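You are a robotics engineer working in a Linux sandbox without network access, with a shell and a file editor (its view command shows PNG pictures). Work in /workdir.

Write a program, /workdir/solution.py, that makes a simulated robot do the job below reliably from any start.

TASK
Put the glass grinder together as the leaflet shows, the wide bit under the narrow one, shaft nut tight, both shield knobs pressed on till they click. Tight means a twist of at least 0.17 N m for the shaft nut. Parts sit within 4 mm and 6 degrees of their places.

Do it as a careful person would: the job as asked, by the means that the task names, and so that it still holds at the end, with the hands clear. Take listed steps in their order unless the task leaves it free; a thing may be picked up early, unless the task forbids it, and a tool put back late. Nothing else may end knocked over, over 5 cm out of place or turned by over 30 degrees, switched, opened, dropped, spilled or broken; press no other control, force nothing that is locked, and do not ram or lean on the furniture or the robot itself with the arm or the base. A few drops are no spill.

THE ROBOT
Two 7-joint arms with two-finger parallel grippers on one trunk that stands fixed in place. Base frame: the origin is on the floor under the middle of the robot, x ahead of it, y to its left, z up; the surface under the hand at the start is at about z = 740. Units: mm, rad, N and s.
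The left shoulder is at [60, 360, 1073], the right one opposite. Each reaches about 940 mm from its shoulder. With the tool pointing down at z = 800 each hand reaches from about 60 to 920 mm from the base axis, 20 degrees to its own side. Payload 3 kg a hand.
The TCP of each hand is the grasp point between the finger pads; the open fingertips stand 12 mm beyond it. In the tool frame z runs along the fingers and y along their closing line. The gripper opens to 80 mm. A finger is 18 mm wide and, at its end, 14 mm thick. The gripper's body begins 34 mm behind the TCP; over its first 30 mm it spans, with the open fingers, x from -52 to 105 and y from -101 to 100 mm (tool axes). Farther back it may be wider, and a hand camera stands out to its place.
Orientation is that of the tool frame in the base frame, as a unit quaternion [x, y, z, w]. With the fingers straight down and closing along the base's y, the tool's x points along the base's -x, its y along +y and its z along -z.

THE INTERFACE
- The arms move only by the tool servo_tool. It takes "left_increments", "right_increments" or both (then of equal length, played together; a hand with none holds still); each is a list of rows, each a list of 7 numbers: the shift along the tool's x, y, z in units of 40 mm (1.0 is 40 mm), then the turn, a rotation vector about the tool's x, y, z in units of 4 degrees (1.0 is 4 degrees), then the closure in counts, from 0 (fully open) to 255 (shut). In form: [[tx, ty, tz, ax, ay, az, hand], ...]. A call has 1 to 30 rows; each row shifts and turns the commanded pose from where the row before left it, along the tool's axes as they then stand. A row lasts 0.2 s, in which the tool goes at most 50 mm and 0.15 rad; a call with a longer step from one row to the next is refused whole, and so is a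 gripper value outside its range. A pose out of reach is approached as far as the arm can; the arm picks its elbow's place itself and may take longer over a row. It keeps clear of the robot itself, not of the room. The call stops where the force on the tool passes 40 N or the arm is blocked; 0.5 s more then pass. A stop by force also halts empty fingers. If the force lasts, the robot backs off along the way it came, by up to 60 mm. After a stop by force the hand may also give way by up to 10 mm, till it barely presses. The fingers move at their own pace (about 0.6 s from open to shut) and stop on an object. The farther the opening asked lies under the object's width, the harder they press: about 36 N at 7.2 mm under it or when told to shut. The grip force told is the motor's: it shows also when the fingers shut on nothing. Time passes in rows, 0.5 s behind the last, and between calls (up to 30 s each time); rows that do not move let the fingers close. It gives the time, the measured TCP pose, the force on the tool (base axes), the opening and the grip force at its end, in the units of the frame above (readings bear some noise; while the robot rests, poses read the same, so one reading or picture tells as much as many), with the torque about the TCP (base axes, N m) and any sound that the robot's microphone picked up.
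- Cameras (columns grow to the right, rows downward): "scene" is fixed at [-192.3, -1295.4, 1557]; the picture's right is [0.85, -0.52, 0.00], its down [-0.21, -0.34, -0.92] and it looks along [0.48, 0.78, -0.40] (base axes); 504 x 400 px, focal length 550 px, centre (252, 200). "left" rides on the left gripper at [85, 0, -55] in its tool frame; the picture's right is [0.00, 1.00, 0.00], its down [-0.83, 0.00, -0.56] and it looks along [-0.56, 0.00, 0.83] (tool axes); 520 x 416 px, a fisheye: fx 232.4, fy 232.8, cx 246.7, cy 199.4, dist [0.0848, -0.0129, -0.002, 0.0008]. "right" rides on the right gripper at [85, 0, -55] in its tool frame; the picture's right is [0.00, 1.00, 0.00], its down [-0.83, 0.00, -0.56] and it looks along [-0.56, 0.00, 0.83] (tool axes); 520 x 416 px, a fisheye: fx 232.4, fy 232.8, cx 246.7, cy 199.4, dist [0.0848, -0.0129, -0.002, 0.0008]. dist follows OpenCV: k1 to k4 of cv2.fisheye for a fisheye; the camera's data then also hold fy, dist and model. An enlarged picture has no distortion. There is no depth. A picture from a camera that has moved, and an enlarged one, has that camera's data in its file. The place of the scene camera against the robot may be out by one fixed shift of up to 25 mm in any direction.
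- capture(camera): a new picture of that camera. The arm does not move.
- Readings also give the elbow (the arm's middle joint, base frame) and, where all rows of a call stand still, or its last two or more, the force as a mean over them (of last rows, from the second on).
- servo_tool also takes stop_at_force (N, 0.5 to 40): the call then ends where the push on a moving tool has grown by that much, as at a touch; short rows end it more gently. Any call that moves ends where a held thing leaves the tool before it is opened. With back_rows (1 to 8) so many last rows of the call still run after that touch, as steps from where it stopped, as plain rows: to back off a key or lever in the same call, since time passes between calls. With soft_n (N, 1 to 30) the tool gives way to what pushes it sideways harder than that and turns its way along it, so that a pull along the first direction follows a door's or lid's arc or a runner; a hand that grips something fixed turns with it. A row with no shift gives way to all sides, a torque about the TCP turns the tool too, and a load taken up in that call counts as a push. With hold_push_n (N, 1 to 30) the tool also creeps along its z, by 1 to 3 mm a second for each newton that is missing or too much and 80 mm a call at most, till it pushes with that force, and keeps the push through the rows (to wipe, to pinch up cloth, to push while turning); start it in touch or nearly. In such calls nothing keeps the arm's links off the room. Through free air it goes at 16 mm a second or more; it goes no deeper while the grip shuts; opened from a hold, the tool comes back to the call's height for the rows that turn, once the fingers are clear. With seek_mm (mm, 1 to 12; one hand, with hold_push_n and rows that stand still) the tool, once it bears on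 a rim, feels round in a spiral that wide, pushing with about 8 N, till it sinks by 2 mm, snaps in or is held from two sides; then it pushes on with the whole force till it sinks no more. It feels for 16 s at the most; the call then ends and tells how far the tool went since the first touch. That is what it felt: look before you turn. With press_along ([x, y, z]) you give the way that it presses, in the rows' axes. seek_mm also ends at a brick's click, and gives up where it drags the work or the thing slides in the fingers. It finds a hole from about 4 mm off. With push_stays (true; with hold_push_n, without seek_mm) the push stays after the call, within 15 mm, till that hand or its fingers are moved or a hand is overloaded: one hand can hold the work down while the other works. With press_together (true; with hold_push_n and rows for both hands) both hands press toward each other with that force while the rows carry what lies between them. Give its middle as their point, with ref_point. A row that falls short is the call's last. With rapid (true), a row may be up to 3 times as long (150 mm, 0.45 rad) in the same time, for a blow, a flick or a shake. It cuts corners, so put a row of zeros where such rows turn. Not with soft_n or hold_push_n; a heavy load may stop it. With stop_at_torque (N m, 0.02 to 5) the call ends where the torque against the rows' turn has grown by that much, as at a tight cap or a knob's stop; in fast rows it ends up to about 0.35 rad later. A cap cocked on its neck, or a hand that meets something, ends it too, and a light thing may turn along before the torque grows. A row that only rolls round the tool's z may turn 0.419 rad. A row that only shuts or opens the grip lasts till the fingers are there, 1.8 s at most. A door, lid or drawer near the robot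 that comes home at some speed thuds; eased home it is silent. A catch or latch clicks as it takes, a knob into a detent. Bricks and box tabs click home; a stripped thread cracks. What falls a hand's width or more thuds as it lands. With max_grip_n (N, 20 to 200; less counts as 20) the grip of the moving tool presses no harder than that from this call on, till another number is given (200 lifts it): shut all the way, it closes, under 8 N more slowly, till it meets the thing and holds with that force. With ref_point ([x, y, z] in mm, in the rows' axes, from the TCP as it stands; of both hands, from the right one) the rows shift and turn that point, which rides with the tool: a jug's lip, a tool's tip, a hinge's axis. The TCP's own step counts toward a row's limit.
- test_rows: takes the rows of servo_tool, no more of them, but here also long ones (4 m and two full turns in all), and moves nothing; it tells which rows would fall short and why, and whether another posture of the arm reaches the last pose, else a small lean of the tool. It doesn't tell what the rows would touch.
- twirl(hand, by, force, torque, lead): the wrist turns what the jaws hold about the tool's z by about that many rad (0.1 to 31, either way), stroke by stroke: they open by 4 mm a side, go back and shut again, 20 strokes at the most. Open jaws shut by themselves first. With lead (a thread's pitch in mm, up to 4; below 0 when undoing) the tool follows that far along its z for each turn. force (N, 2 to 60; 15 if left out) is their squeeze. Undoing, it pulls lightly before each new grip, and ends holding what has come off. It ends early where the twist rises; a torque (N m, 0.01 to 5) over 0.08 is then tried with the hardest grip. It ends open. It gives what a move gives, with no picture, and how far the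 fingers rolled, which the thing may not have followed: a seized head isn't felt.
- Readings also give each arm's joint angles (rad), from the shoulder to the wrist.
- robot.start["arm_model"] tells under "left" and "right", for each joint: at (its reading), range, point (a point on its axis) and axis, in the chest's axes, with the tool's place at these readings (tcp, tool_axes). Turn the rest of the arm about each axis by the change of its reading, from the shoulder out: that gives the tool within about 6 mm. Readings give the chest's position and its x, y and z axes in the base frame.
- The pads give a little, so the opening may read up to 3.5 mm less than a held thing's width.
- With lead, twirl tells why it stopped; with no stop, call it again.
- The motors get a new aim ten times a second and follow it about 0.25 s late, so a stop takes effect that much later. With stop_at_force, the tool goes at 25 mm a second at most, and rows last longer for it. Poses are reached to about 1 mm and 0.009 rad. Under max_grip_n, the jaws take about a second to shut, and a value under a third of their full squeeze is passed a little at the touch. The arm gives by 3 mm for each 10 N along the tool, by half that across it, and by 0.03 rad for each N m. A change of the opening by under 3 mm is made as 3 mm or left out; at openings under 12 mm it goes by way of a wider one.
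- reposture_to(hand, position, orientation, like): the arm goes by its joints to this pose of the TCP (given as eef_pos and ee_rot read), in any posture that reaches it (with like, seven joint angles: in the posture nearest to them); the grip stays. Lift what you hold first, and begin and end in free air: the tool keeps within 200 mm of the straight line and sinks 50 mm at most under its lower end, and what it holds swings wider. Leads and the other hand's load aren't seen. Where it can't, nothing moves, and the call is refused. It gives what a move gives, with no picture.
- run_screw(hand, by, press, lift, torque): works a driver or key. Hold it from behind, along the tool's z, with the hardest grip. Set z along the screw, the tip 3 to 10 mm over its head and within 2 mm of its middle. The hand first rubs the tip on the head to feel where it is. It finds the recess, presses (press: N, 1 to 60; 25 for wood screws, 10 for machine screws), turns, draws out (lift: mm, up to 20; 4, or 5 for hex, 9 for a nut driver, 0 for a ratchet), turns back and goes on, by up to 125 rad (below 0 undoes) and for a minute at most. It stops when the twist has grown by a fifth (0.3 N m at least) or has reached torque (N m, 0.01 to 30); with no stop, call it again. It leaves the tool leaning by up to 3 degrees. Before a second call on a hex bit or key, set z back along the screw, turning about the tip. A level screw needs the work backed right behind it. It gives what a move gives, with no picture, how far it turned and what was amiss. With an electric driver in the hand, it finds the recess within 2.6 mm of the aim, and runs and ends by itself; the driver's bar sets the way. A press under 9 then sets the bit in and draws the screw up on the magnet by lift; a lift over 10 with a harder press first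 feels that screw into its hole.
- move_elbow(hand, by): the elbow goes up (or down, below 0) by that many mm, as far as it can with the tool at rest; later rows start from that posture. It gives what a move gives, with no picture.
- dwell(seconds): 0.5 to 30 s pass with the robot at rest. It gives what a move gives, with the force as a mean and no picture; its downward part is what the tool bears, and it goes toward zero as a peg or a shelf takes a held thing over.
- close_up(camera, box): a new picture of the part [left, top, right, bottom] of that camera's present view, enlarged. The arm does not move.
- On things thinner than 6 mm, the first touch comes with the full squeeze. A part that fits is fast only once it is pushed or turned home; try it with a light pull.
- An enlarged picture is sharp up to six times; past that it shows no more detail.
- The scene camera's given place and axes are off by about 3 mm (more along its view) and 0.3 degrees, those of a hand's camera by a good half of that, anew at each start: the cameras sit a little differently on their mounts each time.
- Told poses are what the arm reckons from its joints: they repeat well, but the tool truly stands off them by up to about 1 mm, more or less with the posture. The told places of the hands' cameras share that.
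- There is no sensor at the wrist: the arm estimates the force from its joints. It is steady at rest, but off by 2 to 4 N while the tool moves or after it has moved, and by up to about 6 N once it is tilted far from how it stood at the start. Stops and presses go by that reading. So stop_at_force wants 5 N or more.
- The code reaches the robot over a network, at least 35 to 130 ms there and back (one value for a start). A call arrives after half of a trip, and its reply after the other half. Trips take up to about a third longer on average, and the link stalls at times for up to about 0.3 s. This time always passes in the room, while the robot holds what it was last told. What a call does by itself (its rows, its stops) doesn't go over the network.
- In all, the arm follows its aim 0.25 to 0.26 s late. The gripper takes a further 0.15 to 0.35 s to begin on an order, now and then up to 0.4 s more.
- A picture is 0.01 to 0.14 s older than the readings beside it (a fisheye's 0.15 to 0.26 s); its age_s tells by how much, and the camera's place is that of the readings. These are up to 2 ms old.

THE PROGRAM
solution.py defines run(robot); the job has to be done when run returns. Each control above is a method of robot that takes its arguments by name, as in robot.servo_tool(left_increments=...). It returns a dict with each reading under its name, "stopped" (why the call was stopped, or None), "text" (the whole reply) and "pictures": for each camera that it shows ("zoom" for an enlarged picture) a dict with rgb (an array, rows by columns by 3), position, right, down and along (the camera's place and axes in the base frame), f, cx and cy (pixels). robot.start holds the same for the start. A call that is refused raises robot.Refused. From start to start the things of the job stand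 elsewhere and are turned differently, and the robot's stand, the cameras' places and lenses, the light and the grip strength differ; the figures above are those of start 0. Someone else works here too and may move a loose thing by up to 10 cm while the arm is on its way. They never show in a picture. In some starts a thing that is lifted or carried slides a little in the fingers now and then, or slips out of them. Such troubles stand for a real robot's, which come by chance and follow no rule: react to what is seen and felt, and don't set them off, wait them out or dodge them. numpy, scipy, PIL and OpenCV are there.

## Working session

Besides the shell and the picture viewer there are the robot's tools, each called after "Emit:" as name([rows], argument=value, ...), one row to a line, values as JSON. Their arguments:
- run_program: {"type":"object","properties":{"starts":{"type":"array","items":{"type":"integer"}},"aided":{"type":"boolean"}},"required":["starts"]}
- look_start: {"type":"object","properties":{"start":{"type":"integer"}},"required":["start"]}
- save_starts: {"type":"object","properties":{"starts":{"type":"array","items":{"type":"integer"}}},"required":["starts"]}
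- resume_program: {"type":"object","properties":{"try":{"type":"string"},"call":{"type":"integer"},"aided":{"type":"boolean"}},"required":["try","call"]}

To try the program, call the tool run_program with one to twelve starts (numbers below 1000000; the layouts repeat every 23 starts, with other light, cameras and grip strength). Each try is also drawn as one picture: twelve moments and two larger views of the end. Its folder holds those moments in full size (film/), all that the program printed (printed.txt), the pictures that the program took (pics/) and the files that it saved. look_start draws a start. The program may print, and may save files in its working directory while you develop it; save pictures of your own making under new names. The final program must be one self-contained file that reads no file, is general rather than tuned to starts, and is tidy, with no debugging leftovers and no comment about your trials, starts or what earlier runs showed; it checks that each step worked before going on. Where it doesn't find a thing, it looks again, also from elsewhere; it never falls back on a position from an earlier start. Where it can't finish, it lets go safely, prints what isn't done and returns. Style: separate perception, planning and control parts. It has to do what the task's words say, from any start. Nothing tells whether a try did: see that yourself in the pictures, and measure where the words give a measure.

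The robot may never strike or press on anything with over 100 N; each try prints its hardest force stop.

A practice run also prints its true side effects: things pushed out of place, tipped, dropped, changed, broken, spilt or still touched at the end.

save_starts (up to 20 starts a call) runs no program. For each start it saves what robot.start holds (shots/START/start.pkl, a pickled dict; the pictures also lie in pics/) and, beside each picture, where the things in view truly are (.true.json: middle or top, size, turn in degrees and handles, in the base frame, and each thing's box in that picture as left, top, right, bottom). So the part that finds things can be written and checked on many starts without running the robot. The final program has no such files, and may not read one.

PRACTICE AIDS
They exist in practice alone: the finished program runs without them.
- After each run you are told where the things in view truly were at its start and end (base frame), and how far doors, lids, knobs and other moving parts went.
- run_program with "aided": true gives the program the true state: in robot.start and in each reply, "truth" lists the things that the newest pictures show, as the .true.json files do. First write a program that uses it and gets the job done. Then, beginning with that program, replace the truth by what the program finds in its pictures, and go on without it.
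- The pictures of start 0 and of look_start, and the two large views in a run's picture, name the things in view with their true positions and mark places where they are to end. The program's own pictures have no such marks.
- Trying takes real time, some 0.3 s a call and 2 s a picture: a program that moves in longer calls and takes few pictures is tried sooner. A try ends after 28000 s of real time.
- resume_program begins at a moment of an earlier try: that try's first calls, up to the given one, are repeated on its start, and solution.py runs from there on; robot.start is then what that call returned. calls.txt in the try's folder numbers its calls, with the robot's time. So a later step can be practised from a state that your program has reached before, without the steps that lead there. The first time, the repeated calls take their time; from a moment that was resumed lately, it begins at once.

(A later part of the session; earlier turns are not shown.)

```bash
cd /workdir; cat src/vision.py
```

```text
from parts import *

# ======================================================================
# PERCEPTION: pictures, and fitting known shapes to them
# ======================================================================

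NOMINAL_MOUNT = shift(85, 0, -55) @ turn(Y, -34.25) @ turn(Z, 90)
TABLE_TINT = np.array([1.0, 0.685, 0.54])
# Ranges of hue (degrees) and saturation after white balance.
COLOURS = {"table": (13, 25, 0.29, 0.64), "red": (-20, 11.5, 0.6, 2), "orange": (11.5, 27, 0.63, 2),
           "yellow": (29, 65, 0.65, 2), "brass": (22, 58, 0.64, 2), "wood": (24.5, 48, 0.36, 0.8),
           "blue": (202, 255, 0.3, 2), "teal": (140, 202, 0.25, 2), "grey": (-99, 400, -1, 0.28)}
LEVELS = np.arange(256, dtype=np.float32)
PLAY_DOWN_SHADE = np.eye(3) - 0.4 / 3


def ramp(values, middle, width):
    return np.clip((values - middle) / width + 0.5, 0, 1)


def sample(image, pixels):
    """An image's values at an array of (column, row) points."""
    flat = pixels.reshape(len(pixels), -1, 2).astype(np.float32)
    return cv2.remap(image, flat, None, cv2.INTER_LINEAR).reshape(pixels.shape[:-1] + image.shape[2:])


def tones(rgb):
    """A picture in log channels, with brightness played down against colour."""
    return cv2.transform(cv2.LUT(rgb, np.log(LEVELS + 20)), PLAY_DOWN_SHADE)


def gradients(image):
    return cv2.Scharr(image, -1, 1, 0, scale=1 / 32), cv2.Scharr(image, -1, 0, 1, scale=1 / 32)


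class Camera:
    """A hand's camera: its lens, its place on the tool and its white balance."""

    def __init__(self, picture):
        self.matrix = np.array([[picture["f"], 0, picture["cx"]], [0, picture["fy"], picture["cy"]], [0, 0, 1]])
        self.distortion = np.array(picture["dist"], float)
        self.size = np.array(picture["rgb"].shape[1::-1])
        self.mount = NOMINAL_MOUNT.copy()
        self.gain = np.ones(3)

    def boxes(self, tool, points):
        """Square parts of the fisheye picture that show the points between them; its last rows show the palm."""
        local = carry(inverse(tool @ self.mount), points)
        flat = local[:, :2] / np.maximum(local[:, 2:], 1.0)
        pixels = cv2.fisheye.distortPoints(flat[None], self.matrix, self.distortion)[0]
        free = self.size[0], min(self.size[1], self.matrix[1, 2] + 0.72 * self.matrix[1, 1])
        low, high = np.clip([pixels.min(0) - 15, pixels.max(0) + 15], 0, free)
        half = np.clip(max(high - low) / 2, 54, 150)
        ticks = [(a + half, b - half) if b - a > 2 * half + 60 else ((a + b) / 2,) for a, b in zip(low, high)]
        middles = np.clip(list(itertools.product(*ticks)), half, np.subtract(free, half))
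        return [[int(value) for value in (*(middle - half), *(middle + half))] for middle in middles]

    def balance(self, views):
        """Sets the white balance by the table top."""
        pixels = np.vstack([view.rgb[::8, ::8].reshape(-1, 3) for view in views]).astype(np.float32)
        hue, saturation, _ = cv2.cvtColor(pixels[None], cv2.COLOR_RGB2HSV)[0].T
        table = pixels[(hue < 26) & (saturation > 0.3) & (saturation < 0.7)]
        gain = TABLE_TINT / np.median(table / table[:, :1], axis=0)
        self.gain = gain / gain.max()


class View:
    """An enlarged picture, with the pose and the opening of the hand that took it."""

    def __init__(self, picture, position, opening, camera):
        axes = Rotation.from_matrix(np.stack([picture["right"], picture["down"], picture["along"]], 1)).as_matrix()
        self.tool = frame(axes @ NOMINAL_MOUNT[:3, :3].T, position)
        self.hand = (hand_shape(round(opening)), self.tool)
        self.camera, self.rgb = camera, np.ascontiguousarray(picture["rgb"], np.uint8)
        self.focal, self.middle = picture["f"], np.array([picture["cx"], picture["cy"]]) - 0.5
        self.size = np.array(self.rgb.shape[1::-1])

    @property
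    def pose(self):
        return self.tool @ self.camera.mount

    @property
    def eye(self):
        return self.pose[:3, 3]

    def project(self, points):
        local = carry(inverse(self.pose), points)
        return local[..., :2] / np.maximum(local[..., 2:], 1.0) * self.focal + self.middle

    def shows(self, pixels, border=4):
        return (np.minimum(pixels, self.size - 1 - pixels) > border).all(-1)

    def scale(self, point):
        """Pixels to the millimetre at a point."""
        return self.focal / max(carry(inverse(self.pose), point)[2], 1.0)

    @functools.lru_cache(5)
    def slopes(self):
        """Gradients of the tones along the columns and along the rows."""
        return gradients(cv2.GaussianBlur(tones(self.rgb), (0, 0), 0.9))

    @functools.lru_cache(5)
    def mask(self, colour):
        """How much each pixel has the named colour, from 0 to 1."""
        image = cv2.transform(cv2.GaussianBlur(self.rgb, (0, 0), 0.7), np.diag(self.camera.gain))
        hue, saturation, value = cv2.split(cv2.cvtColor(image, cv2.COLOR_RGB2HSV_FULL))
        hues, depths = (LEVELS * 360 / 256 + 40) % 360 - 40, LEVELS / 255
        lights = LEVELS / float(np.median(value[::8, ::8]) + 5)
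        if colour == "black":
            dim = cv2.LUT(value, ramp(-lights, -0.95, 0.3)) * cv2.LUT(saturation, ramp(-depths, -0.3, 0.1))
            return np.maximum(cv2.LUT(value, ramp(-lights, -0.3, 0.15)), dim)
        if colour == "white":
            return cv2.LUT(value, ramp(lights, 0.85, 0.3)) * cv2.LUT(saturation, ramp(-depths, -0.22, 0.08))
        low, high, pale, deep = COLOURS[colour]
        return (cv2.LUT(hue, ramp(hues, low, 3) * ramp(-hues, -high, 3)) * cv2.LUT(value, ramp(depths, 0.07, 0.06))
                * cv2.LUT(saturation, ramp(depths, pale, 0.08) * ramp(-depths, -deep, 0.08)))

    def uncovered(self, pieces):
        """A mask of the pixels that show neither the fingers nor any of some convex pieces, given by their corners."""
        mask = np.ones(self.rgb.shape[:2], np.float32)
        pieces = np.vstack([carry(self.tool, self.hand[0].pieces[:6]), *pieces])
        ahead = (carry(inverse(self.pose), pieces)[..., 2] > 10).all(1)
        for corners in np.clip(self.project(pieces[ahead]), -4000, 4000).round().astype(np.int32):
            cv2.fillConvexPoly(mask, cv2.convexHull(corners), 0.0)
        return mask

    def in_the_way(self, blockers, centre, radius):
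        """Those of the bodies, and the hand itself, that may hide a ball."""
        way, found = self.eye - centre, [self.hand]
        for shape, pose in blockers:
            offset = carry(pose, shape.centre) - centre
            if length(offset - way * min(max(offset @ way / (way @ way), 0), 1)) < shape.radius + radius:
                found.append((shape, pose))
        return found

    def unhidden(self, points, blockers):
        free, eye = self.shows(self.project(points)), self.eye
        for shape, pose in blockers:
            own = inverse(pose)
            free[free] = ~shape.hides(carry(own, points[free]), carry(own, eye), 1.0)
        return free

    def outline(self, shape, pose, blockers, most):
        """A body's edges as seen here: points, outward ways, weights, which are contours; and the share in sight."""
        points, outward, weights, contour = shape.outline(carry(inverse(pose), self.eye), most)
        points, outward = carry(pose, points), outward @ pose[:3, :3].T
        free = self.unhidden(points, blockers)
        return points[free], outward[free], weights[free], contour[free], weights[free].sum() / (weights.sum() + 1e-9)

    def normals(self, points, outward):
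        """Where edges lie in the picture, their outward normals there, and how these shift as the edges move."""
        pose = self.pose
        local, out = (points - pose[:3, 3]) @ pose[:3, :3], outward @ pose[:3, :3]
        normals = unit(out[:, :2])
        flat = local[:, :2] / local[:, 2:]
        pull = np.column_stack([normals, -(normals * flat).sum(1)]) * self.focal / local[:, 2:]
        return flat * self.focal + self.middle, normals, pull @ pose[:3, :3].T

    def nearest_edges(self, pixels, normals, reach):
        """For each pixel: how far along its normal the likeliest edge lies, and how much that edge stands out."""
        side = 5
        steps = np.arange(-reach - side, reach + side + 1, dtype=np.float32)
        normals, pixels = normals.astype(np.float32), pixels.astype(np.float32)
        probes = pixels[:, None] + steps[:, None] * normals[:, None]
        aside = (normals[:, ::-1] * np.float32([-2, 2]))[:, None]
        columns, rows = (sample(slope, probes - aside) + sample(slope, probes) + sample(slope, probes + aside)
                         for slope in self.slopes())
        cosine, sine = normals[:, None, :1] / 3, normals[:, None, 1:] / 3
        across, along = (np.sqrt(np.einsum("ijk,ijk->ij", slope, slope))
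                         for slope in (columns * cosine + rows * sine, rows * cosine - columns * sine))
        inner = across[:, side:-side]
        strength = inner - np.minimum(across[:, :-2 * side], across[:, 2 * side:])
        peaks = ((inner >= across[:, side - 1:-side - 1]) & (inner > across[:, side + 1:1 - side])
                 & (inner > 2 * along[:, side:-side]) & (strength > 0.008))
        merit = np.sqrt(peaks * strength) * np.exp(-0.5 * (steps[side:-side] / (0.6 * reach)) ** 2)
        index, best = np.arange(len(pixels)), merit.argmax(1)
        before, peak, after = (across[index, best + side + k] for k in (-1, 0, 1))
        offsets = steps[best + side] + np.clip(0.5 * (before - after) / (before - 2 * peak + after - 1e-9), -0.5, 0.5)
        return offsets, (strength * peaks)[index, best]

    def responses(self, colour, centre, radius, step):
        """Maps around a ball for a search in steps: edges in 8 ways, the colour's slope, their corner and scale."""
        scale, middle = self.scale(centre), self.project(centre)
        half = 1.5 * radius * scale + 10
        left, top = np.clip(middle - half, 0, self.size - 24).astype(int)
        right, bottom = np.clip(middle + half, (left + 24, top + 24), self.size).astype(int)
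        factor = min(1.0, 1.5 / (step * scale))
        image, mask = (cv2.resize(whole, None, fx=factor, fy=factor, interpolation=cv2.INTER_AREA) for whole in
                       (tones(self.rgb[top:bottom, left:right]), self.mask(colour)[top:bottom, left:right]))
        columns, rows = gradients(cv2.GaussianBlur(image, (0, 0), 0.7))
        xx, xy, yy = (np.einsum("ijk,ijk->ij", a, b) for a, b in ((columns, columns), (columns, rows), (rows, rows)))
        energy = [np.sqrt(abs(xx + yy + (xx - yy) * math.cos(k * math.pi / 4) + 2 * xy * math.sin(k * math.pi / 4)) / 2)
                  for k in range(8)]
        edges = [np.maximum(energy[k] - 1.5 * energy[(k + 4) % 8], 0) for k in range(8)]
        blur = max(0.6, 0.6 * step * scale * factor)
        edges = np.array([cv2.GaussianBlur(edge / (edge + 0.045), (0, 0), blur) for edge in edges])
        return edges, gradients(cv2.GaussianBlur(mask, (0, 0), 1.3 * blur) * 3.3 * blur), (left, top), factor


def balanced(weights, normals):
    """Weights that sum to 1, in which the few edges that run across the rest count for more."""
    spread = normals.T @ (normals * weights[:, None]) / weights.sum() + 0.08 * np.eye(2)
    weights = weights * (normals @ np.linalg.inv(spread) * normals).sum(1)
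    return weights / weights.sum()


class Tracing:
    """A body's edges as one picture should show them, kept in the body's frame while its pose is fitted."""

    def __init__(self, shape, pose, view, blockers):
        self.view, self.radius = view, shape.radius
        hiding = view.in_the_way(blockers, carry(pose, shape.centre), shape.radius)
        points, outward, self.weights, self.contour, self.share = view.outline(shape, pose, hiding, 150 + 2 * shape.radius)
        self.points, self.outward = carry(inverse(pose), points), outward @ pose[:3, :3]
        self.scale = view.scale(carry(pose, shape.centre))

    def __bool__(self):
        return len(self.points) >= 4

    def terms(self, pose, reach):
        """What the picture says about a pose: edge points, their shift per mm, their misses (mm) and weights."""
        points = carry(pose, self.points)
        pixels, normals, pull = self.view.normals(points, self.outward @ pose[:3, :3].T)
        span = max(2, round(reach * self.scale))
        offsets, strength = self.view.nearest_edges(pixels, normals, span)
        # The samples of one picture share their errors, so together they count for a few only.
        worth = min(1.0, (8 + self.radius / 4) / self.weights.sum()) / (0.1 + 0.25 / self.scale) ** 2
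        weights = worth * self.weights * strength / (strength + 0.025) / (1 + (offsets / (0.35 * span)) ** 2)
        return points, pull / self.scale, offsets / self.scale, weights


def belief(shifts, turns, axes=np.eye(3), pivot=(0, 0, 0)):
    """The information matrix of a pose that is known to so many mm and degrees along the given axes.

    The shifts are those of a pivot, which is given from the body's middle.
    """
    basis = np.kron(np.eye(2), axes)
    basis[3:, :3] = np.cross(np.eye(3), pivot) @ axes
    return basis @ np.diag(1 / np.array([*shifts, *np.radians(turns)]) ** 2) @ basis.T


FREE = belief((15, 15, 15), (20, 20, 20))
LEVEL = belief((15, 15, 0.7), (0.1, 0.1, 20))


def deviation(pose, reference, centre):
    turned = cv2.Rodrigues(pose[:3, :3] @ reference[:3, :3].T)[0][:, 0]
    return np.hstack([carry(pose, centre) - carry(reference, centre), turned])


def fit(shape, start, views, blockers, trust, reaches, riders=()):
    """Moves a body from a first guess till its edges meet those in the pictures; reaches are in mm.

    Riders are further bodies, with their poses in the first one's frame, that move with it.
    """
    pose, traced, group = start, None, [(shape, SAME), *riders]
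    for reach in reaches:
        if traced is None or gap(pose, traced)[0] > 2.5 or gap(pose, traced)[1] > 1.5:
            traced, bodies = pose, [(member, pose @ own) for member, own in group]
            tracings = [(Tracing(*body, view, [*blockers, *bodies[:k], *bodies[k + 1:]]), group[k][1])
                        for view in views for k, body in enumerate(bodies)]
        centre = carry(pose, shape.centre)
        normal, right = trust.copy(), -trust @ deviation(pose, start, shape.centre)
        for tracing, own in tracings:
            if tracing:
                points, pull, misses, weights = tracing.terms(pose @ own, reach)
                rows = np.hstack([pull, cross(points - centre, pull)])
                normal += rows.T @ (rows * weights[:, None])
                right += rows.T @ (weights * misses)
        pose = nudged(pose, np.linalg.solve(normal, right), centre)
    return pose


def agreement(kind, pose, views, blockers):
    """How well the pictures bear out a pose, from 0 to 1, by its edges and by its colour ending at them."""
    met, coloured, seen, rim = 0.0, 0.0, 0.0, 0.0
    for view in views:
        tracing = Tracing(kind.shape, pose, view, blockers)
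        if not tracing:
            continue
        pixels, normals, _ = view.normals(carry(pose, tracing.points), tracing.outward @ pose[:3, :3].T)
        slack = 0.6 + 0.3 * tracing.scale
        offsets, strength = view.nearest_edges(pixels, normals, max(2, round(2 * slack)))
        weights = tracing.share * balanced(tracing.weights, normals)
        met += weights @ (ramp(strength, 0.018, 0.02) * np.exp(-0.5 * (offsets / slack) ** 2))
        inside, outside = (sample(view.mask(kind.colour), pixels + side * normals * (tracing.scale + 1)) for side in SIDES)
        coloured += (weights * tracing.contour) @ (inside * (1 - 0.7 * outside))
        seen, rim = seen + tracing.share, rim + weights @ tracing.contour
    return met / max(seen, 0.35 * len(views)) * (0.3 + 0.7 * min(1.0, coloured / (rim + 1e-9) / kind.coloured))


def scan(kind, poses, offsets, views, blockers, step):
    """A coarse score for each of the poses at each of the offsets."""
    scores, seen = np.zeros((len(poses), len(offsets))), np.zeros((len(poses), 1))
    centre, reach = carry(poses[0], kind.shape.centre), np.linalg.norm(offsets, axis=1).max()
    for view in views:
        edges, slopes, corner, factor = view.responses(kind.colour, centre, kind.shape.radius + reach, step)
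        height, width = edges.shape[1:]
        hiding = view.in_the_way(blockers, centre, kind.shape.radius)
        own = inverse(view.pose)
        moves = (own[:3, :3] @ offsets.T).astype(np.float32)[:, :, None]
        focal, (left, top) = np.float32(view.focal * factor), np.float32((view.middle + 0.5 - corner) * factor)
        for k, pose in enumerate(poses):
            points, outward, weights, contour, share = view.outline(kind.shape, pose, hiding, 50 + kind.shape.radius / 2)
            if len(points) < 4:
                continue
            normals = view.normals(points, outward)[1].astype(np.float32)
            ways = np.round(np.arctan2(normals[:, 1], normals[:, 0]) * 8 / math.pi).astype(np.int32) % 8
            x, y, z = carry(own, points).T.astype(np.float32)[:, None] + moves
            cell = (np.clip(y / z * focal + top, 0, height - 1).astype(np.int32) * width
                    + np.clip(x / z * focal + left, 0, width - 1).astype(np.int32))
            fall = np.clip(-slopes[0].take(cell) * normals[:, 0] - slopes[1].take(cell) * normals[:, 1], -0.3, 1.0)
            weights = balanced(weights, normals).astype(np.float32)
            scores[k] += share * (edges.take(cell + ways * height * width) @ weights + 0.7 * fall @ (weights * contour))
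            seen[k] += share
    return scores / np.maximum(seen, 0.35 * len(views))


def patch(radius, step, *axes):
    """Offsets that fill a disc or a ball spanned by the axes."""
    ticks = np.arange(-math.ceil(radius / step), math.ceil(radius / step) + 1) * step
    grid = np.array(list(itertools.product(ticks, repeat=len(axes))))
    return grid[np.linalg.norm(grid, axis=1) <= radius + step / 2] @ np.array(axes)


def search(kind, poses, offsets, views, blockers, step, trust, tries):
    """The best of the poses and offsets, fitted to the pictures, and its agreement."""
    scores = scan(kind, poses, offsets, views, blockers, step)
    tried, best = [], (0.0, poses[0])
    for flat_index in np.argsort(-scores, axis=None)[:200]:
        k, j = divmod(flat_index, len(offsets))
        guess = moved(poses[k], offsets[j])
        apart = [kind.gap(guess, other) for other in tried]
        if any(distance < 2.2 * step and math.radians(angle) * kind.shape.radius < 3 * step for distance, angle in apart):
            continue
        if len(tried) == tries or (tried and scores[k, j] < 0.7 * scores.max()):
            break
        tried.append(guess)
        pose = fit(kind.shape, guess, views, blockers, trust, np.geomspace(1.5 * step, 0.7, 6))
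        best = max(best, (agreement(kind, pose, views, blockers), pose), key=lambda found: found[0])
    return best[1], best[0]


def calibrate(camera, thing, views, blockers):
    """Finds the camera's true place on the tool from a thing seen all round, and the thing's pose with it."""
    shape, start = thing.kind.shape, thing.pose
    trust = np.zeros((12, 12))
    trust[:6, :6], trust[6:, 6:] = belief((2, 2, 2), (0.25, 0.25, 0.25)), LEVEL
    guesses = [start @ turn(Z, yaw) for yaw in (-1.2, 0, 1.2)]
    loose = belief((3, 3, 2), (0.4, 0.4, 1))
    seen = [search(thing.kind, guesses, patch(12, 1.2, X, Y), [view], blockers, 1.2, loose, 3)[0] for view in views]
    for reach in (1.2, 1.5, 1.2, 1.0, 0.8, 0.7):
        normal = trust.copy()
        right = -trust @ np.hstack([deviation(camera.mount, NOMINAL_MOUNT, 0 * Z),
                                    deviation(thing.pose, start, shape.centre)])
        for view, pose in zip(views, seen):
            tracing, axes = Tracing(shape, pose, view, blockers), view.tool[:3, :3]
            if tracing:
                points, pull, misses, weights = tracing.terms(pose, reach)
                rows = np.hstack([-pull @ axes, -cross(points - view.eye, pull) @ axes,
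                                  pull, cross(points - thing.centre, pull)])
                normal += rows.T @ (rows * weights[:, None])
                right += rows.T @ (weights * (misses + rows[:, 6:] @ deviation(pose, thing.pose, shape.centre)))
        step = np.linalg.solve(normal, right)
        camera.mount = nudged(camera.mount, step[:6], camera.mount[:3, 3])
        thing.pose = nudged(thing.pose, step[6:], thing.centre)
        seen = [thing.pose] * len(views)


@functools.lru_cache(None)
def lying_turns(kind, step):
    """The turns in which a thing can rest on a level top, so close that its rim moves by about two steps."""
    count = 4 * math.ceil(2 * math.pi * kind.shape.radius / (2 * step) / 4)
    turns = []
    for lie in kind.lies:
        kept = []
        for yaw in np.arange(count) * 360 / count:
            pose = turn(Z, yaw) @ lie
            if kept and kind.gap(pose, kept[0])[1] < 1.0:
                break
            kept.append(pose)
        turns += kept
    return turns
```

```bash
cd /workdir; cat src/survey.py src/kin.py src/space.py
```

```text
from vision import *

# ======================================================================
# PERCEPTION: what stands where on the table
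# ======================================================================

SURE, LIKELY, DOUBTFUL = 0.6, 0.42, 0.3
RESTING = belief((15, 15, 1.0), (0.4, 0.4, 20))


class Scene:
    """The things found so far, the fixed obstacles, and the part of the table top that things may stand on."""

    def __init__(self):
        self.things, self.fixtures = [], []
        self.low, self.high = np.array([240.0, -560.0]), np.array([1200.0, 1000.0])

    def add(self, kind, pose):
        self.things.append(Thing(kind, pose))
        return self.things[-1]

    def of_kind(self, kind):
        return [thing for thing in self.things if thing.kind is kind]

    def bodies(self, *left_out):
        return [thing.body for thing in self.things if thing not in left_out]

    def floors(self, points, *left_out):
        """The height of the top on which something would lie at each point."""
        heights = np.full(len(points), TABLE)
        for thing in self.things:
            if thing.kind.bears and thing not in left_out:
                low, high = thing.kind.shape.boxes[0]
                x, y = (points[:, :2] - thing.pose[:2, 3]).dot(thing.pose[:2, :2]).T
                over = (x > low[0]) & (x < high[0]) & (y > low[1]) & (y < high[1])
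                heights[over] = np.maximum(heights[over], carry(thing.pose, (0, 0, high[2]))[2])
        return heights

    def cells(self, step):
        ticks = [np.arange(low, high, step) for low, high in zip(self.low, self.high)]
        return np.stack([*np.meshgrid(*ticks, indexing="ij"), np.full([len(t) for t in ticks], TABLE)], -1)

    def pieces(self, floors):
        """The corners of the convex pieces of all things, but for the bases of some that serve as floors."""
        return [carry(thing.pose, thing.kind.shape.pieces[thing in floors:]) for thing in self.things]


def votes(points, colour, views, pieces):
    """For each of a sheet of points: the share of the pictures with a free sight of it that show the colour there."""
    coloured, seen = np.zeros((2, *points.shape[:2]), np.float32)
    points = points.astype(np.float32)
    for view in views:
        free = view.uncovered(pieces)
        x, y, depth = cv2.split(cv2.transform(points, inverse(view.pose)[:3]))
        zoom = np.float32(view.focal) / np.maximum(depth, 1)
        columns, rows = x * zoom + np.float32(view.middle[0]), y * zoom + np.float32(view.middle[1])
        coloured += cv2.remap(view.mask(colour) * free, columns, rows, cv2.INTER_LINEAR)
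        seen += cv2.remap(free, columns, rows, cv2.INTER_LINEAR)
    return coloured / (seen + 0.5)


def find_walls(scene, views):
    """Bounds the table by where its colour ends, and stands walls at its far and left edges."""
    cells = scene.cells(8.0)
    top = votes(cells, "table", views, []) > 0.4
    for axis in (0, 1):
        ticks = np.moveaxis(cells[..., axis], axis, 0)[:, 0][top.sum(1 - axis) >= 12]
        scene.high[axis] = ticks.max()
    stand_walls(scene)


def stand_walls(scene):
    far, left = scene.high
    for xs, ys, zs in (((far, far + 200), (-1500, left + 200), (0, 2500)), ((-500, far), (left, left + 200), (0, 2500)),
                       ((240, far), (-1500, left), (TABLE - 200, TABLE))):
        scene.fixtures.append((Shape(400).box(xs, ys, zs, weight=0), SAME))


def leaflet_stand(leaflet):
    """A body that fills the room under the leaflet."""
    stand = Shape(20)
    for height in range(50, 251, 50):
        stand.box((0.58 * height + 6, 200), (-170, 170), (0, height), weight=0)
    return stand, flat_pose(*leaflet.pose[:2, 3], TABLE, heading(leaflet.pose[:3, 1]) - 90)


def likely_spots(scene, kind, views, rise, floors):
    """Where the colour of a thing gathers in about its size, rise above the table or a floor; the likeliest first."""
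    size = min(kind.shape.radius / 3, np.sort(np.ptp(kind.shape.bounds, axis=0))[1] / 2)
    step = min(10.0, max(3.5, size / 3))
    cells = scene.cells(step)
    others = [thing for thing in scene.things if thing not in floors]
    cells[..., 2] = scene.floors(cells.reshape(-1, 3), *others).reshape(cells.shape[:2]) + rise
    shares = votes(cells, kind.colour, views, scene.pieces(floors))
    blobs = cv2.GaussianBlur(shares, (0, 0), size / step) - 0.7 * cv2.GaussianBlur(shares, (0, 0), 3 * size / step)
    reach = 2 * round(2 * size / step) + 1
    peaks = (blobs == cv2.dilate(blobs, np.ones((reach, reach)))) & (blobs > max(0.015, 0.15 * blobs.max()))
    return cells[peaks][np.argsort(-blobs[peaks])]


def best_views(views, spot, radius, blockers, count):
    """The pictures that show most of a ball, and largest."""
    probes = spot + ring(8) * radius * 0.7
    views = sorted((view for view in views if view.shows(view.project(spot))), key=lambda view: -view.scale(spot))[:8]
    merits = [view.unhidden(probes, view.in_the_way(blockers, spot, radius)).mean() ** 2 * view.scale(spot) for view in views]
    return [views[k] for k in np.argsort(merits)[::-1][:count] if merits[k] > 0.2 * max(merits)]


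def find_lying(scene, kind, spot, within, views, trust=RESTING):
    """The pose in which a thing best rests near a spot, and how well the pictures agree with it."""
    step = round(max(1.2 + kind.shape.radius / 35, within / 8), 1)
    floors = [TABLE]
    if kind.shape.radius < 80:
        floors = np.unique(scene.floors(spot + patch(within, within / 2, X, Y)).round())
    poses = [kind.resting(lie, *spot[:2], floor) for lie in lying_turns(kind, step) for floor in floors]
    return search(kind, poses, patch(within, step, X, Y), views, scene.bodies(), step, trust, 3)


def find_tumbled(scene, kind, guess, views):
    """Like find_lying, near a first guess, for a thing that may lean on something."""
    step = round(2 + kind.shape.radius / 25, 1)
    swing = min(20.0, math.degrees(2 * step / kind.shape.radius))
    longest = np.argmax(np.ptp(kind.shape.bounds, axis=0))
    lies = sorted(lying_turns(kind, 1.3 * step), key=lambda lie: -abs(lie[:3, longest] @ guess[:3, longest]))
    tilts = [SAME] + [turn(axis, swing * k) for k in (1, 2) for axis in ring(5 * k)]
    centre = carry(guess, kind.shape.centre)
    poses = [shift(*centre) @ tilt @ lie @ shift(*-kind.shape.centre) for lie in lies[:16] for tilt in tilts]
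    return search(kind, poses, patch(4 * step, step, X, Y, Z), views, scene.bodies(), step, FREE, 6)


def refit(kind, pose, views, blockers, trust):
    """A pose fitted anew from close by, and how well the pictures agree with it."""
    pose = fit(kind.shape, pose, views, blockers, trust, (2.5, 2.0, 1.5, 1.0, 0.8, 0.7))
    return pose, agreement(kind, pose, views, blockers)


def find_held(kind, tool, hold, views, blockers):
    """The pose of a part between the pads, where it may have slid or swung, and how well the pictures agree."""
    axes, pivot = tool[:3, :3], -tool[:3, :3] @ carry(hold, kind.shape.centre)
    kept = refit(kind, tool @ hold, views, blockers, belief((1.0, 0.4, 0.6), (1.0, 1.5, 1.0), axes, pivot))
    swing = min(8.0, math.degrees(3 / kind.shape.radius))
    guesses = [tool @ turn(Y, swing * k) @ hold for k in sorted(range(-6, 7), key=abs)]
    slid = search(kind, guesses, patch(10, 1.2, axes[:, 0], axes[:, 2]), views, blockers, 1.2,
                  belief((5, 0.4, 5), (1.5, 10, 1.5), axes, pivot), 3)
    return slid if slid[1] > kept[1] + 0.08 else kept


def collides(scene, kind, pose):
    """Would the thing be sunk into another one there?"""
    centre = carry(pose, kind.shape.centre)
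    return any(clearance(kind.shape, pose, *thing.body, 1.0) < -7 or length(centre - thing.centre) < 10
               for thing in scene.things)


def find_candidates(scene, kind, views, rise, floors=()):
    """Poses in which wide pictures may show a thing, with their agreement; the likeliest first."""
    doubtful = []
    for spot in likely_spots(scene, kind, views, rise, floors)[:8 if kind.shape.radius < 30 else 3]:
        near = best_views(views, spot, kind.shape.radius, scene.bodies(), 3)
        if near:
            found = find_lying(scene, kind, spot, 6 + 0.4 * kind.shape.radius, near, belief((15, 15, 1.5), (2, 2, 20)))
            if collides(scene, kind, found[0]):
                continue
            if found[1] > LIKELY:
                yield found
            else:
                doubtful.append(found)
    yield from sorted(doubtful, key=lambda found: -found[1])
from survey import *

# ======================================================================
# PLANNING: kinematics
# ======================================================================

DOWNWARD = turn(Y, 180)


def tool_pose(position, yaw=0.0, lean=0.0):
    """A hand over a point; its camera looks toward yaw, and lean tips the fingers that way."""
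    return shift(*position) @ turn(Z, yaw) @ turn(Y, -lean) @ DOWNWARD


def lean_and_yaw(pose):
    """Splits a hand's orientation into a lean from straight down (rotation vector) and a yaw."""
    axis = np.cross(-Z, pose[:3, 2])
    lean = unit(axis) * math.radians(angle_between(-Z, pose[:3, 2]))
    upright = cv2.Rodrigues(-lean)[0] @ pose[:3, :3]
    return lean, heading(-upright[:, 0])


class Kinematics:
    """One arm's joints, for many poses at a time."""

    def __init__(self, start, hand):
        model = start["arm_model"][hand]
        chest = frame(Rotation.from_matrix(np.transpose(start["chest axes"])).as_matrix(), start["chest position"])
        self.at = np.array(model["at"])
        self.low, self.high = np.transpose(model["range"])
        self.points = carry(chest, model["point"])
        self.axes = unit(np.array(model["axis"]) @ chest[:3, :3].T)
        self.tool = chest @ frame(Rotation.from_matrix(np.transpose(model["tool_axes"])).as_matrix(), model["tcp"])
        self.skew = np.array([np.cross(np.eye(3), axis) for axis in self.axes])
        self.shoulder = self.points[0]
        self.mirror = float(np.sign(self.axes[0, 2]))
        wrist = carry(inverse(self.tool), self.points[5])
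        self.wrist_depth, self.wrist_offset = -wrist[2], length(wrist[:2])

    def forward(self, joints):
        """Tool poses, joint points and joint axes."""
        count = len(joints)
        rotation, origin = np.tile(np.eye(3), (count, 1, 1)), np.zeros((count, 3))
        points, axes = np.zeros((2, count, 7, 3))
        angles = (joints - self.at)[:, :, None, None]
        steps = np.eye(3) + np.sin(angles) * self.skew + (1 - np.cos(angles)) * (self.skew @ self.skew)
        for k in range(7):
            points[:, k] = rotation @ self.points[k] + origin
            axes[:, k] = rotation @ self.axes[k]
            rotation = rotation @ steps[:, k]
            origin = points[:, k] - rotation @ self.points[k]
        poses = np.tile(np.eye(4), (count, 1, 1))
        poses[:, :3, :3] = rotation @ self.tool[:3, :3]
        poses[:, :3, 3] = rotation @ self.tool[:3, 3] + origin
        return poses, points, axes

    def _converge(self, targets, joints, rounds, pull):
        """Damped least squares; pull draws the elbow toward the plane above the shoulder."""
        lever = 300.0
        for _ in range(rounds):
            poses, points, axes = self.forward(joints)
            error = np.hstack([(targets[:, :3, 3] - poses[:, :3, 3]) / lever,
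                               rotvec(targets[:, :3, :3] @ poses[:, :3, :3].transpose(0, 2, 1))])
            jacobian = np.concatenate([np.cross(axes, poses[:, None, :3, 3] - points) / lever, axes], 2)
            wish = np.zeros_like(joints)
            wish[:, 2] = -pull * joints[:, 2]
            rest = error - np.einsum("nji,nj->ni", jacobian, wish)
            square = jacobian.transpose(0, 2, 1) @ jacobian + 2e-3 * np.eye(6)
            step = wish + (jacobian @ np.linalg.solve(square, rest[:, :, None]))[:, :, 0]
            joints = joints + step / np.maximum(1, np.abs(step).max(1, keepdims=True) / 0.35)
            joints[:, :6] = np.clip(joints[:, :6], self.low[:6], self.high[:6])
            joints[:, 3] = np.maximum(joints[:, 3], 0.56)
        return joints, np.linalg.norm(error, axis=1) * lever

    def stretch(self, tools):
        """How far from the shoulder the wrist has to be at least for each pose."""
        way = tools[..., :3, 3] - self.wrist_depth * tools[..., :3, 2] - self.shoulder
        along = (way * tools[..., :3, 2]).sum(-1)
        return np.hypot(along, np.sqrt(np.maximum((way ** 2).sum(-1) - along ** 2, 0)) - self.wrist_offset)

    def links(self, joints):
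        """The middles of balls that fill the forearm and the wrist."""
        _, (points,), (axes,) = self.forward(np.array([joints], float))
        elbow, wrist, bulge = points[3], points[5], 68 * axes[5]
        return np.array([*np.linspace(elbow, wrist, 5), wrist + bulge, wrist - bulge, points[6]])

    def spare(self, joints):
        """How far the joints are from their ends and from a stretched elbow (rad)."""
        room = np.minimum(joints - self.low, self.high - joints)
        return np.minimum(room.min(-1), 1.5 * (joints[..., 3] - 0.56))

    def solve(self, targets):
        """Elbow-up postures for the poses, and the room that each leaves (negative: out of reach)."""
        targets = np.asarray(targets)
        way = targets[:, :3, 3] - self.shoulder
        bearing = np.arctan2(way[:, 1], way[:, 0])
        yaws = np.radians([lean_and_yaw(pose)[1] for pose in targets])
        joints = np.tile([0.0, 0.35, 0.0, 1.8, 0.0, 1.0, 0.0], (len(targets), 1))
        joints[:, 0], joints[:, 6] = self.mirror * bearing, self.mirror * (bearing - yaws)
        joints, _ = self._converge(targets, joints, 14, 0.5)
        joints, error = self._converge(targets, joints, 8, 0.0)
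        middle = (self.low[6] + self.high[6]) / 2
        joints[:, 6] = (joints[:, 6] - middle + math.pi) % (2 * math.pi) - math.pi + middle
        return joints, np.where(error < 1.0, self.spare(joints), -error / 100)

    def track(self, joints, path):
        """The postures along a path of close poses, from a given posture, and the least room on it."""
        postures, room = [], np.inf
        joints = np.array([joints], float)
        for pose in path:
            joints, error = self._converge(pose[None], joints, 4, 0.0)
            postures.append(joints[0])
            room = min(room, self.spare(joints[0]) if error[0] < 4 else -1.0)
            if room < 0:
                break
        return np.array(postures), room


def straight(a, b, step=40.0, swing=7.0):
    """Poses from a (left out) to b, at most step mm and swing degrees apart."""
    distance, angle = gap(a, b)
    count = max(1, math.ceil(distance / step), math.ceil(angle / swing))
    return [between(a, b, (k + 1) / count) for k in range(count)]


def sweep(a, b, long_way, step=40.0, swing=7.0):
    """Like straight, but the hand's lean and its yaw change apart, the yaw the short or the long way round."""
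    (lean_a, yaw_a), (lean_b, yaw_b) = lean_and_yaw(a), lean_and_yaw(b)
    change = (yaw_b - yaw_a + 180) % 360 - 180
    if long_way:
        change -= math.copysign(360, change)
    angle = abs(change) + math.degrees(length(lean_b - lean_a))
    count = max(1, math.ceil(gap(a, b)[0] / step), math.ceil(angle / swing))
    path = []
    for share in (np.arange(count) + 1) / count:
        lean = cv2.Rodrigues(lean_a + share * (lean_b - lean_a))[0]
        rotation = lean @ (turn(Z, yaw_a + share * change) @ DOWNWARD)[:3, :3]
        path.append(frame(rotation, a[:3, 3] + share * (b[:3, 3] - a[:3, 3])))
    return path
from kin import *

# ======================================================================
# PLANNING: free space, paths and viewpoints
# ======================================================================

LINK_RADIUS = 60.0
LINK = Shape(15.0).turned([(0, -50), (LINK_RADIUS, -50), (LINK_RADIUS, 50), (0, 50)], weight=0)
FULL_STRETCH = 712.0
CRUISING = 50.0


def parking_pose(arm):
    return tool_pose((420, 480 * arm.side, 1100))


def arm_bodies(arm, tool, joints, opening):
    return [(hand_shape(round(opening)), tool)] + [(LINK, shift(*ball)) for ball in arm.kinematics.links(joints)]


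class Space:
    """Tells how much room a body or an arm has among obstacles."""

    def __init__(self, bodies):
        self.bodies = list(bodies)
        self.middles, self.halves = np.stack([shape.extent(pose) for shape, pose in self.bodies], 1)

    def nearby(self, middle, half, margin):
        """The obstacles that may lie within a margin of an upright box, the nearest first."""
        gaps = (abs(self.middles - middle) - self.halves - half).max(1)
        return [self.bodies[k] for k in np.argsort(gaps)[:(gaps < margin).sum()]]

    def room(self, shape, pose, cap, least=-np.inf):
        """The gap to the nearest obstacle, up to cap; it gives up once that is under least."""
        for body in self.nearby(*shape.extent(pose), cap):
            cap = clearance(shape, pose, *body, cap)
            if cap < least:
                break
        return cap

    def distance(self, points, cap):
        bodies = self.nearby((points.max(0) + points.min(0)) / 2, np.ptp(points, axis=0) / 2, cap)
        distances = (shape.distance(carry(inverse(pose), points), cap) for shape, pose in bodies)
        return functools.reduce(np.minimum, distances, np.full(len(points), cap))

    def link_room(self, arm, joints):
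        return self.distance(arm.kinematics.links(joints), 2 * LINK_RADIUS).min() - LINK_RADIUS


def reach_cost(arm, tools):
    """A first price for poses of the hand by their lean and by the arm's stretch; infinite out of reach."""
    lean = np.degrees(np.arccos(np.clip(-tools[..., 2, 2], -1, 1)))
    stretch = arm.kinematics.stretch(tools)
    cost = (lean / 45) ** 2 + np.maximum(0, (stretch - FULL_STRETCH + 50) / 50) ** 2
    return np.where((stretch < FULL_STRETCH) & (lean < 100), cost, np.inf)


def joint_cost(spare):
    return np.where(spare > 0.12, 2 * np.maximum(0, 1 - spare / 0.6) ** 2, np.inf)


def withdrawn(arm, pose, offset):
    """A pose of the hand shifted, and drawn toward the shoulder where that would take it out of reach."""
    most = max(FULL_STRETCH - 12, arm.kinematics.stretch(pose))
    inward = unit((arm.kinematics.shoulder - pose[:3, 3]) * (1, 1, 0))
    pose = moved(pose, offset)
    return moved(pose, inward * max(0.0, 1.1 * (arm.kinematics.stretch(pose) - most)))


def climb(arm, pose, height):
    """Poses from a given one up to a height."""
    rise = max(height - pose[2, 3], 0.5)
    return [withdrawn(arm, pose, Z * part) for part in np.linspace(0, rise, math.ceil((rise - 1) / 20) + 1)]


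def find_path(arm, target, space):
    """A way for a hand and its load: the legs of poses up and across, and the one down to the target; or None."""
    start = arm.pose
    shapes = [(hand_shape(round(arm.opening)), SAME)] + ([(arm.load.kind.shape, arm.hold)] if arm.load else [])
    corners = np.vstack([carry(own, shape.corners) for shape, own in shapes])

    def is_free(poses, margin):
        return all(space.room(shape, pose @ own, margin, margin) >= margin for shape, own in shapes
                   for pose in poses[len(poses) // 2::-1] + poses[len(poses) // 2 + 1:])

    def is_high(poses):
        return all(carry(pose, corners)[:, 2].min() > TABLE + CRUISING for pose in poses)

    def is_in_reach(poses):
        postures, spare = arm.kinematics.track(arm.joints, poses)
        return spare > 0.03 and all(space.link_room(arm, joints) > 0 for joints in postures[1::2])

    if arm.kinematics.solve([target])[1][0] < 0:
        return None
    is_short = gap(start, target)[0] < 40 and gap(start, target)[1] < 15
    lowest = min(start[2, 3], target[2, 3])
    middle = np.array([520.0, 250.0 * arm.side, 1050.0])
    detours = [[]] + [[tool_pose(middle, yaw * arm.side)] for yaw in (-60, -130, 10)]
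    for detour, rise in itertools.product(detours, (0, 25, 55, 90, 130, 180, 240, 310)):
        up, down = climb(arm, start, lowest + rise), climb(arm, target, lowest + rise)[::-1]
        stops, up, down = [up[-1], *detour, down[0]], up[1:], down[1:]
        for long_ways in itertools.product((False, True), repeat=len(stops) - 1):
            across = [sweep(a, b, long_way) for a, b, long_way in zip(stops, stops[1:], long_ways)]
            way = sum(across, [])
            if ((is_free(way, 2) if is_short else is_high(way) and is_free(stops[:1] + way, 22))
                    and is_free(up[1:] + down[:-1], 0) and is_in_reach(up[1::2] + way + down[::-2][::-1])):
                return [up, *across], down
    return None


def find_viewpoint(arms, centre, radius, space, blockers, earlier):
    """An arm and a pose from which its camera sees a ball well, and from another side than the earlier eyes."""
    probes = centre + np.vstack([ring(6) * radius * 0.5, Z * 0])
    options = []
    for arm in arms:
        for farther, lean, yaw in itertools.product((1.0, 1.4, 2.0), (-22, 0, 18), range(0, 360, 20)):
            tool = tool_pose((0, 0, 0), yaw, lean)
            camera = tool @ arm.camera.mount
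            eye = centre - camera[:3, 2] * (165 + 1.1 * radius) * farther
            tool = moved(tool, eye - camera[:3, 3])
            alike = sum(max(0.0, 1 - angle_between(eye - centre, other - centre) / 55) ** 2 for other in earlier)
            distance, angle = gap(arm.pose, tool)
            cost = reach_cost(arm, tool) + 1.5 * (farther - 1) + 8 * alike + distance / 700 + angle / 300
            options.append((float(cost), arm, tool, eye))
    best = (np.inf, None, None)
    for cost, arm, tool, eye in sorted(options, key=lambda option: option[0]):
        if cost >= best[0]:
            break
        hidden = np.zeros(len(probes), bool)
        for shape, pose in blockers:
            hidden |= shape.hides(carry(inverse(pose), probes), carry(inverse(pose), eye))
        cost += 8 * hidden.mean()
        if cost >= best[0] or space.room(hand_shape(round(arm.opening)), tool, 28, 27) < 27:
            continue
        (joints,), (spare,) = arm.kinematics.solve([tool])
        cost += joint_cost(spare)
        if cost < best[0] and space.link_room(arm, joints) > 15:
            best = (cost, arm, tool)
    return best[1:]
```

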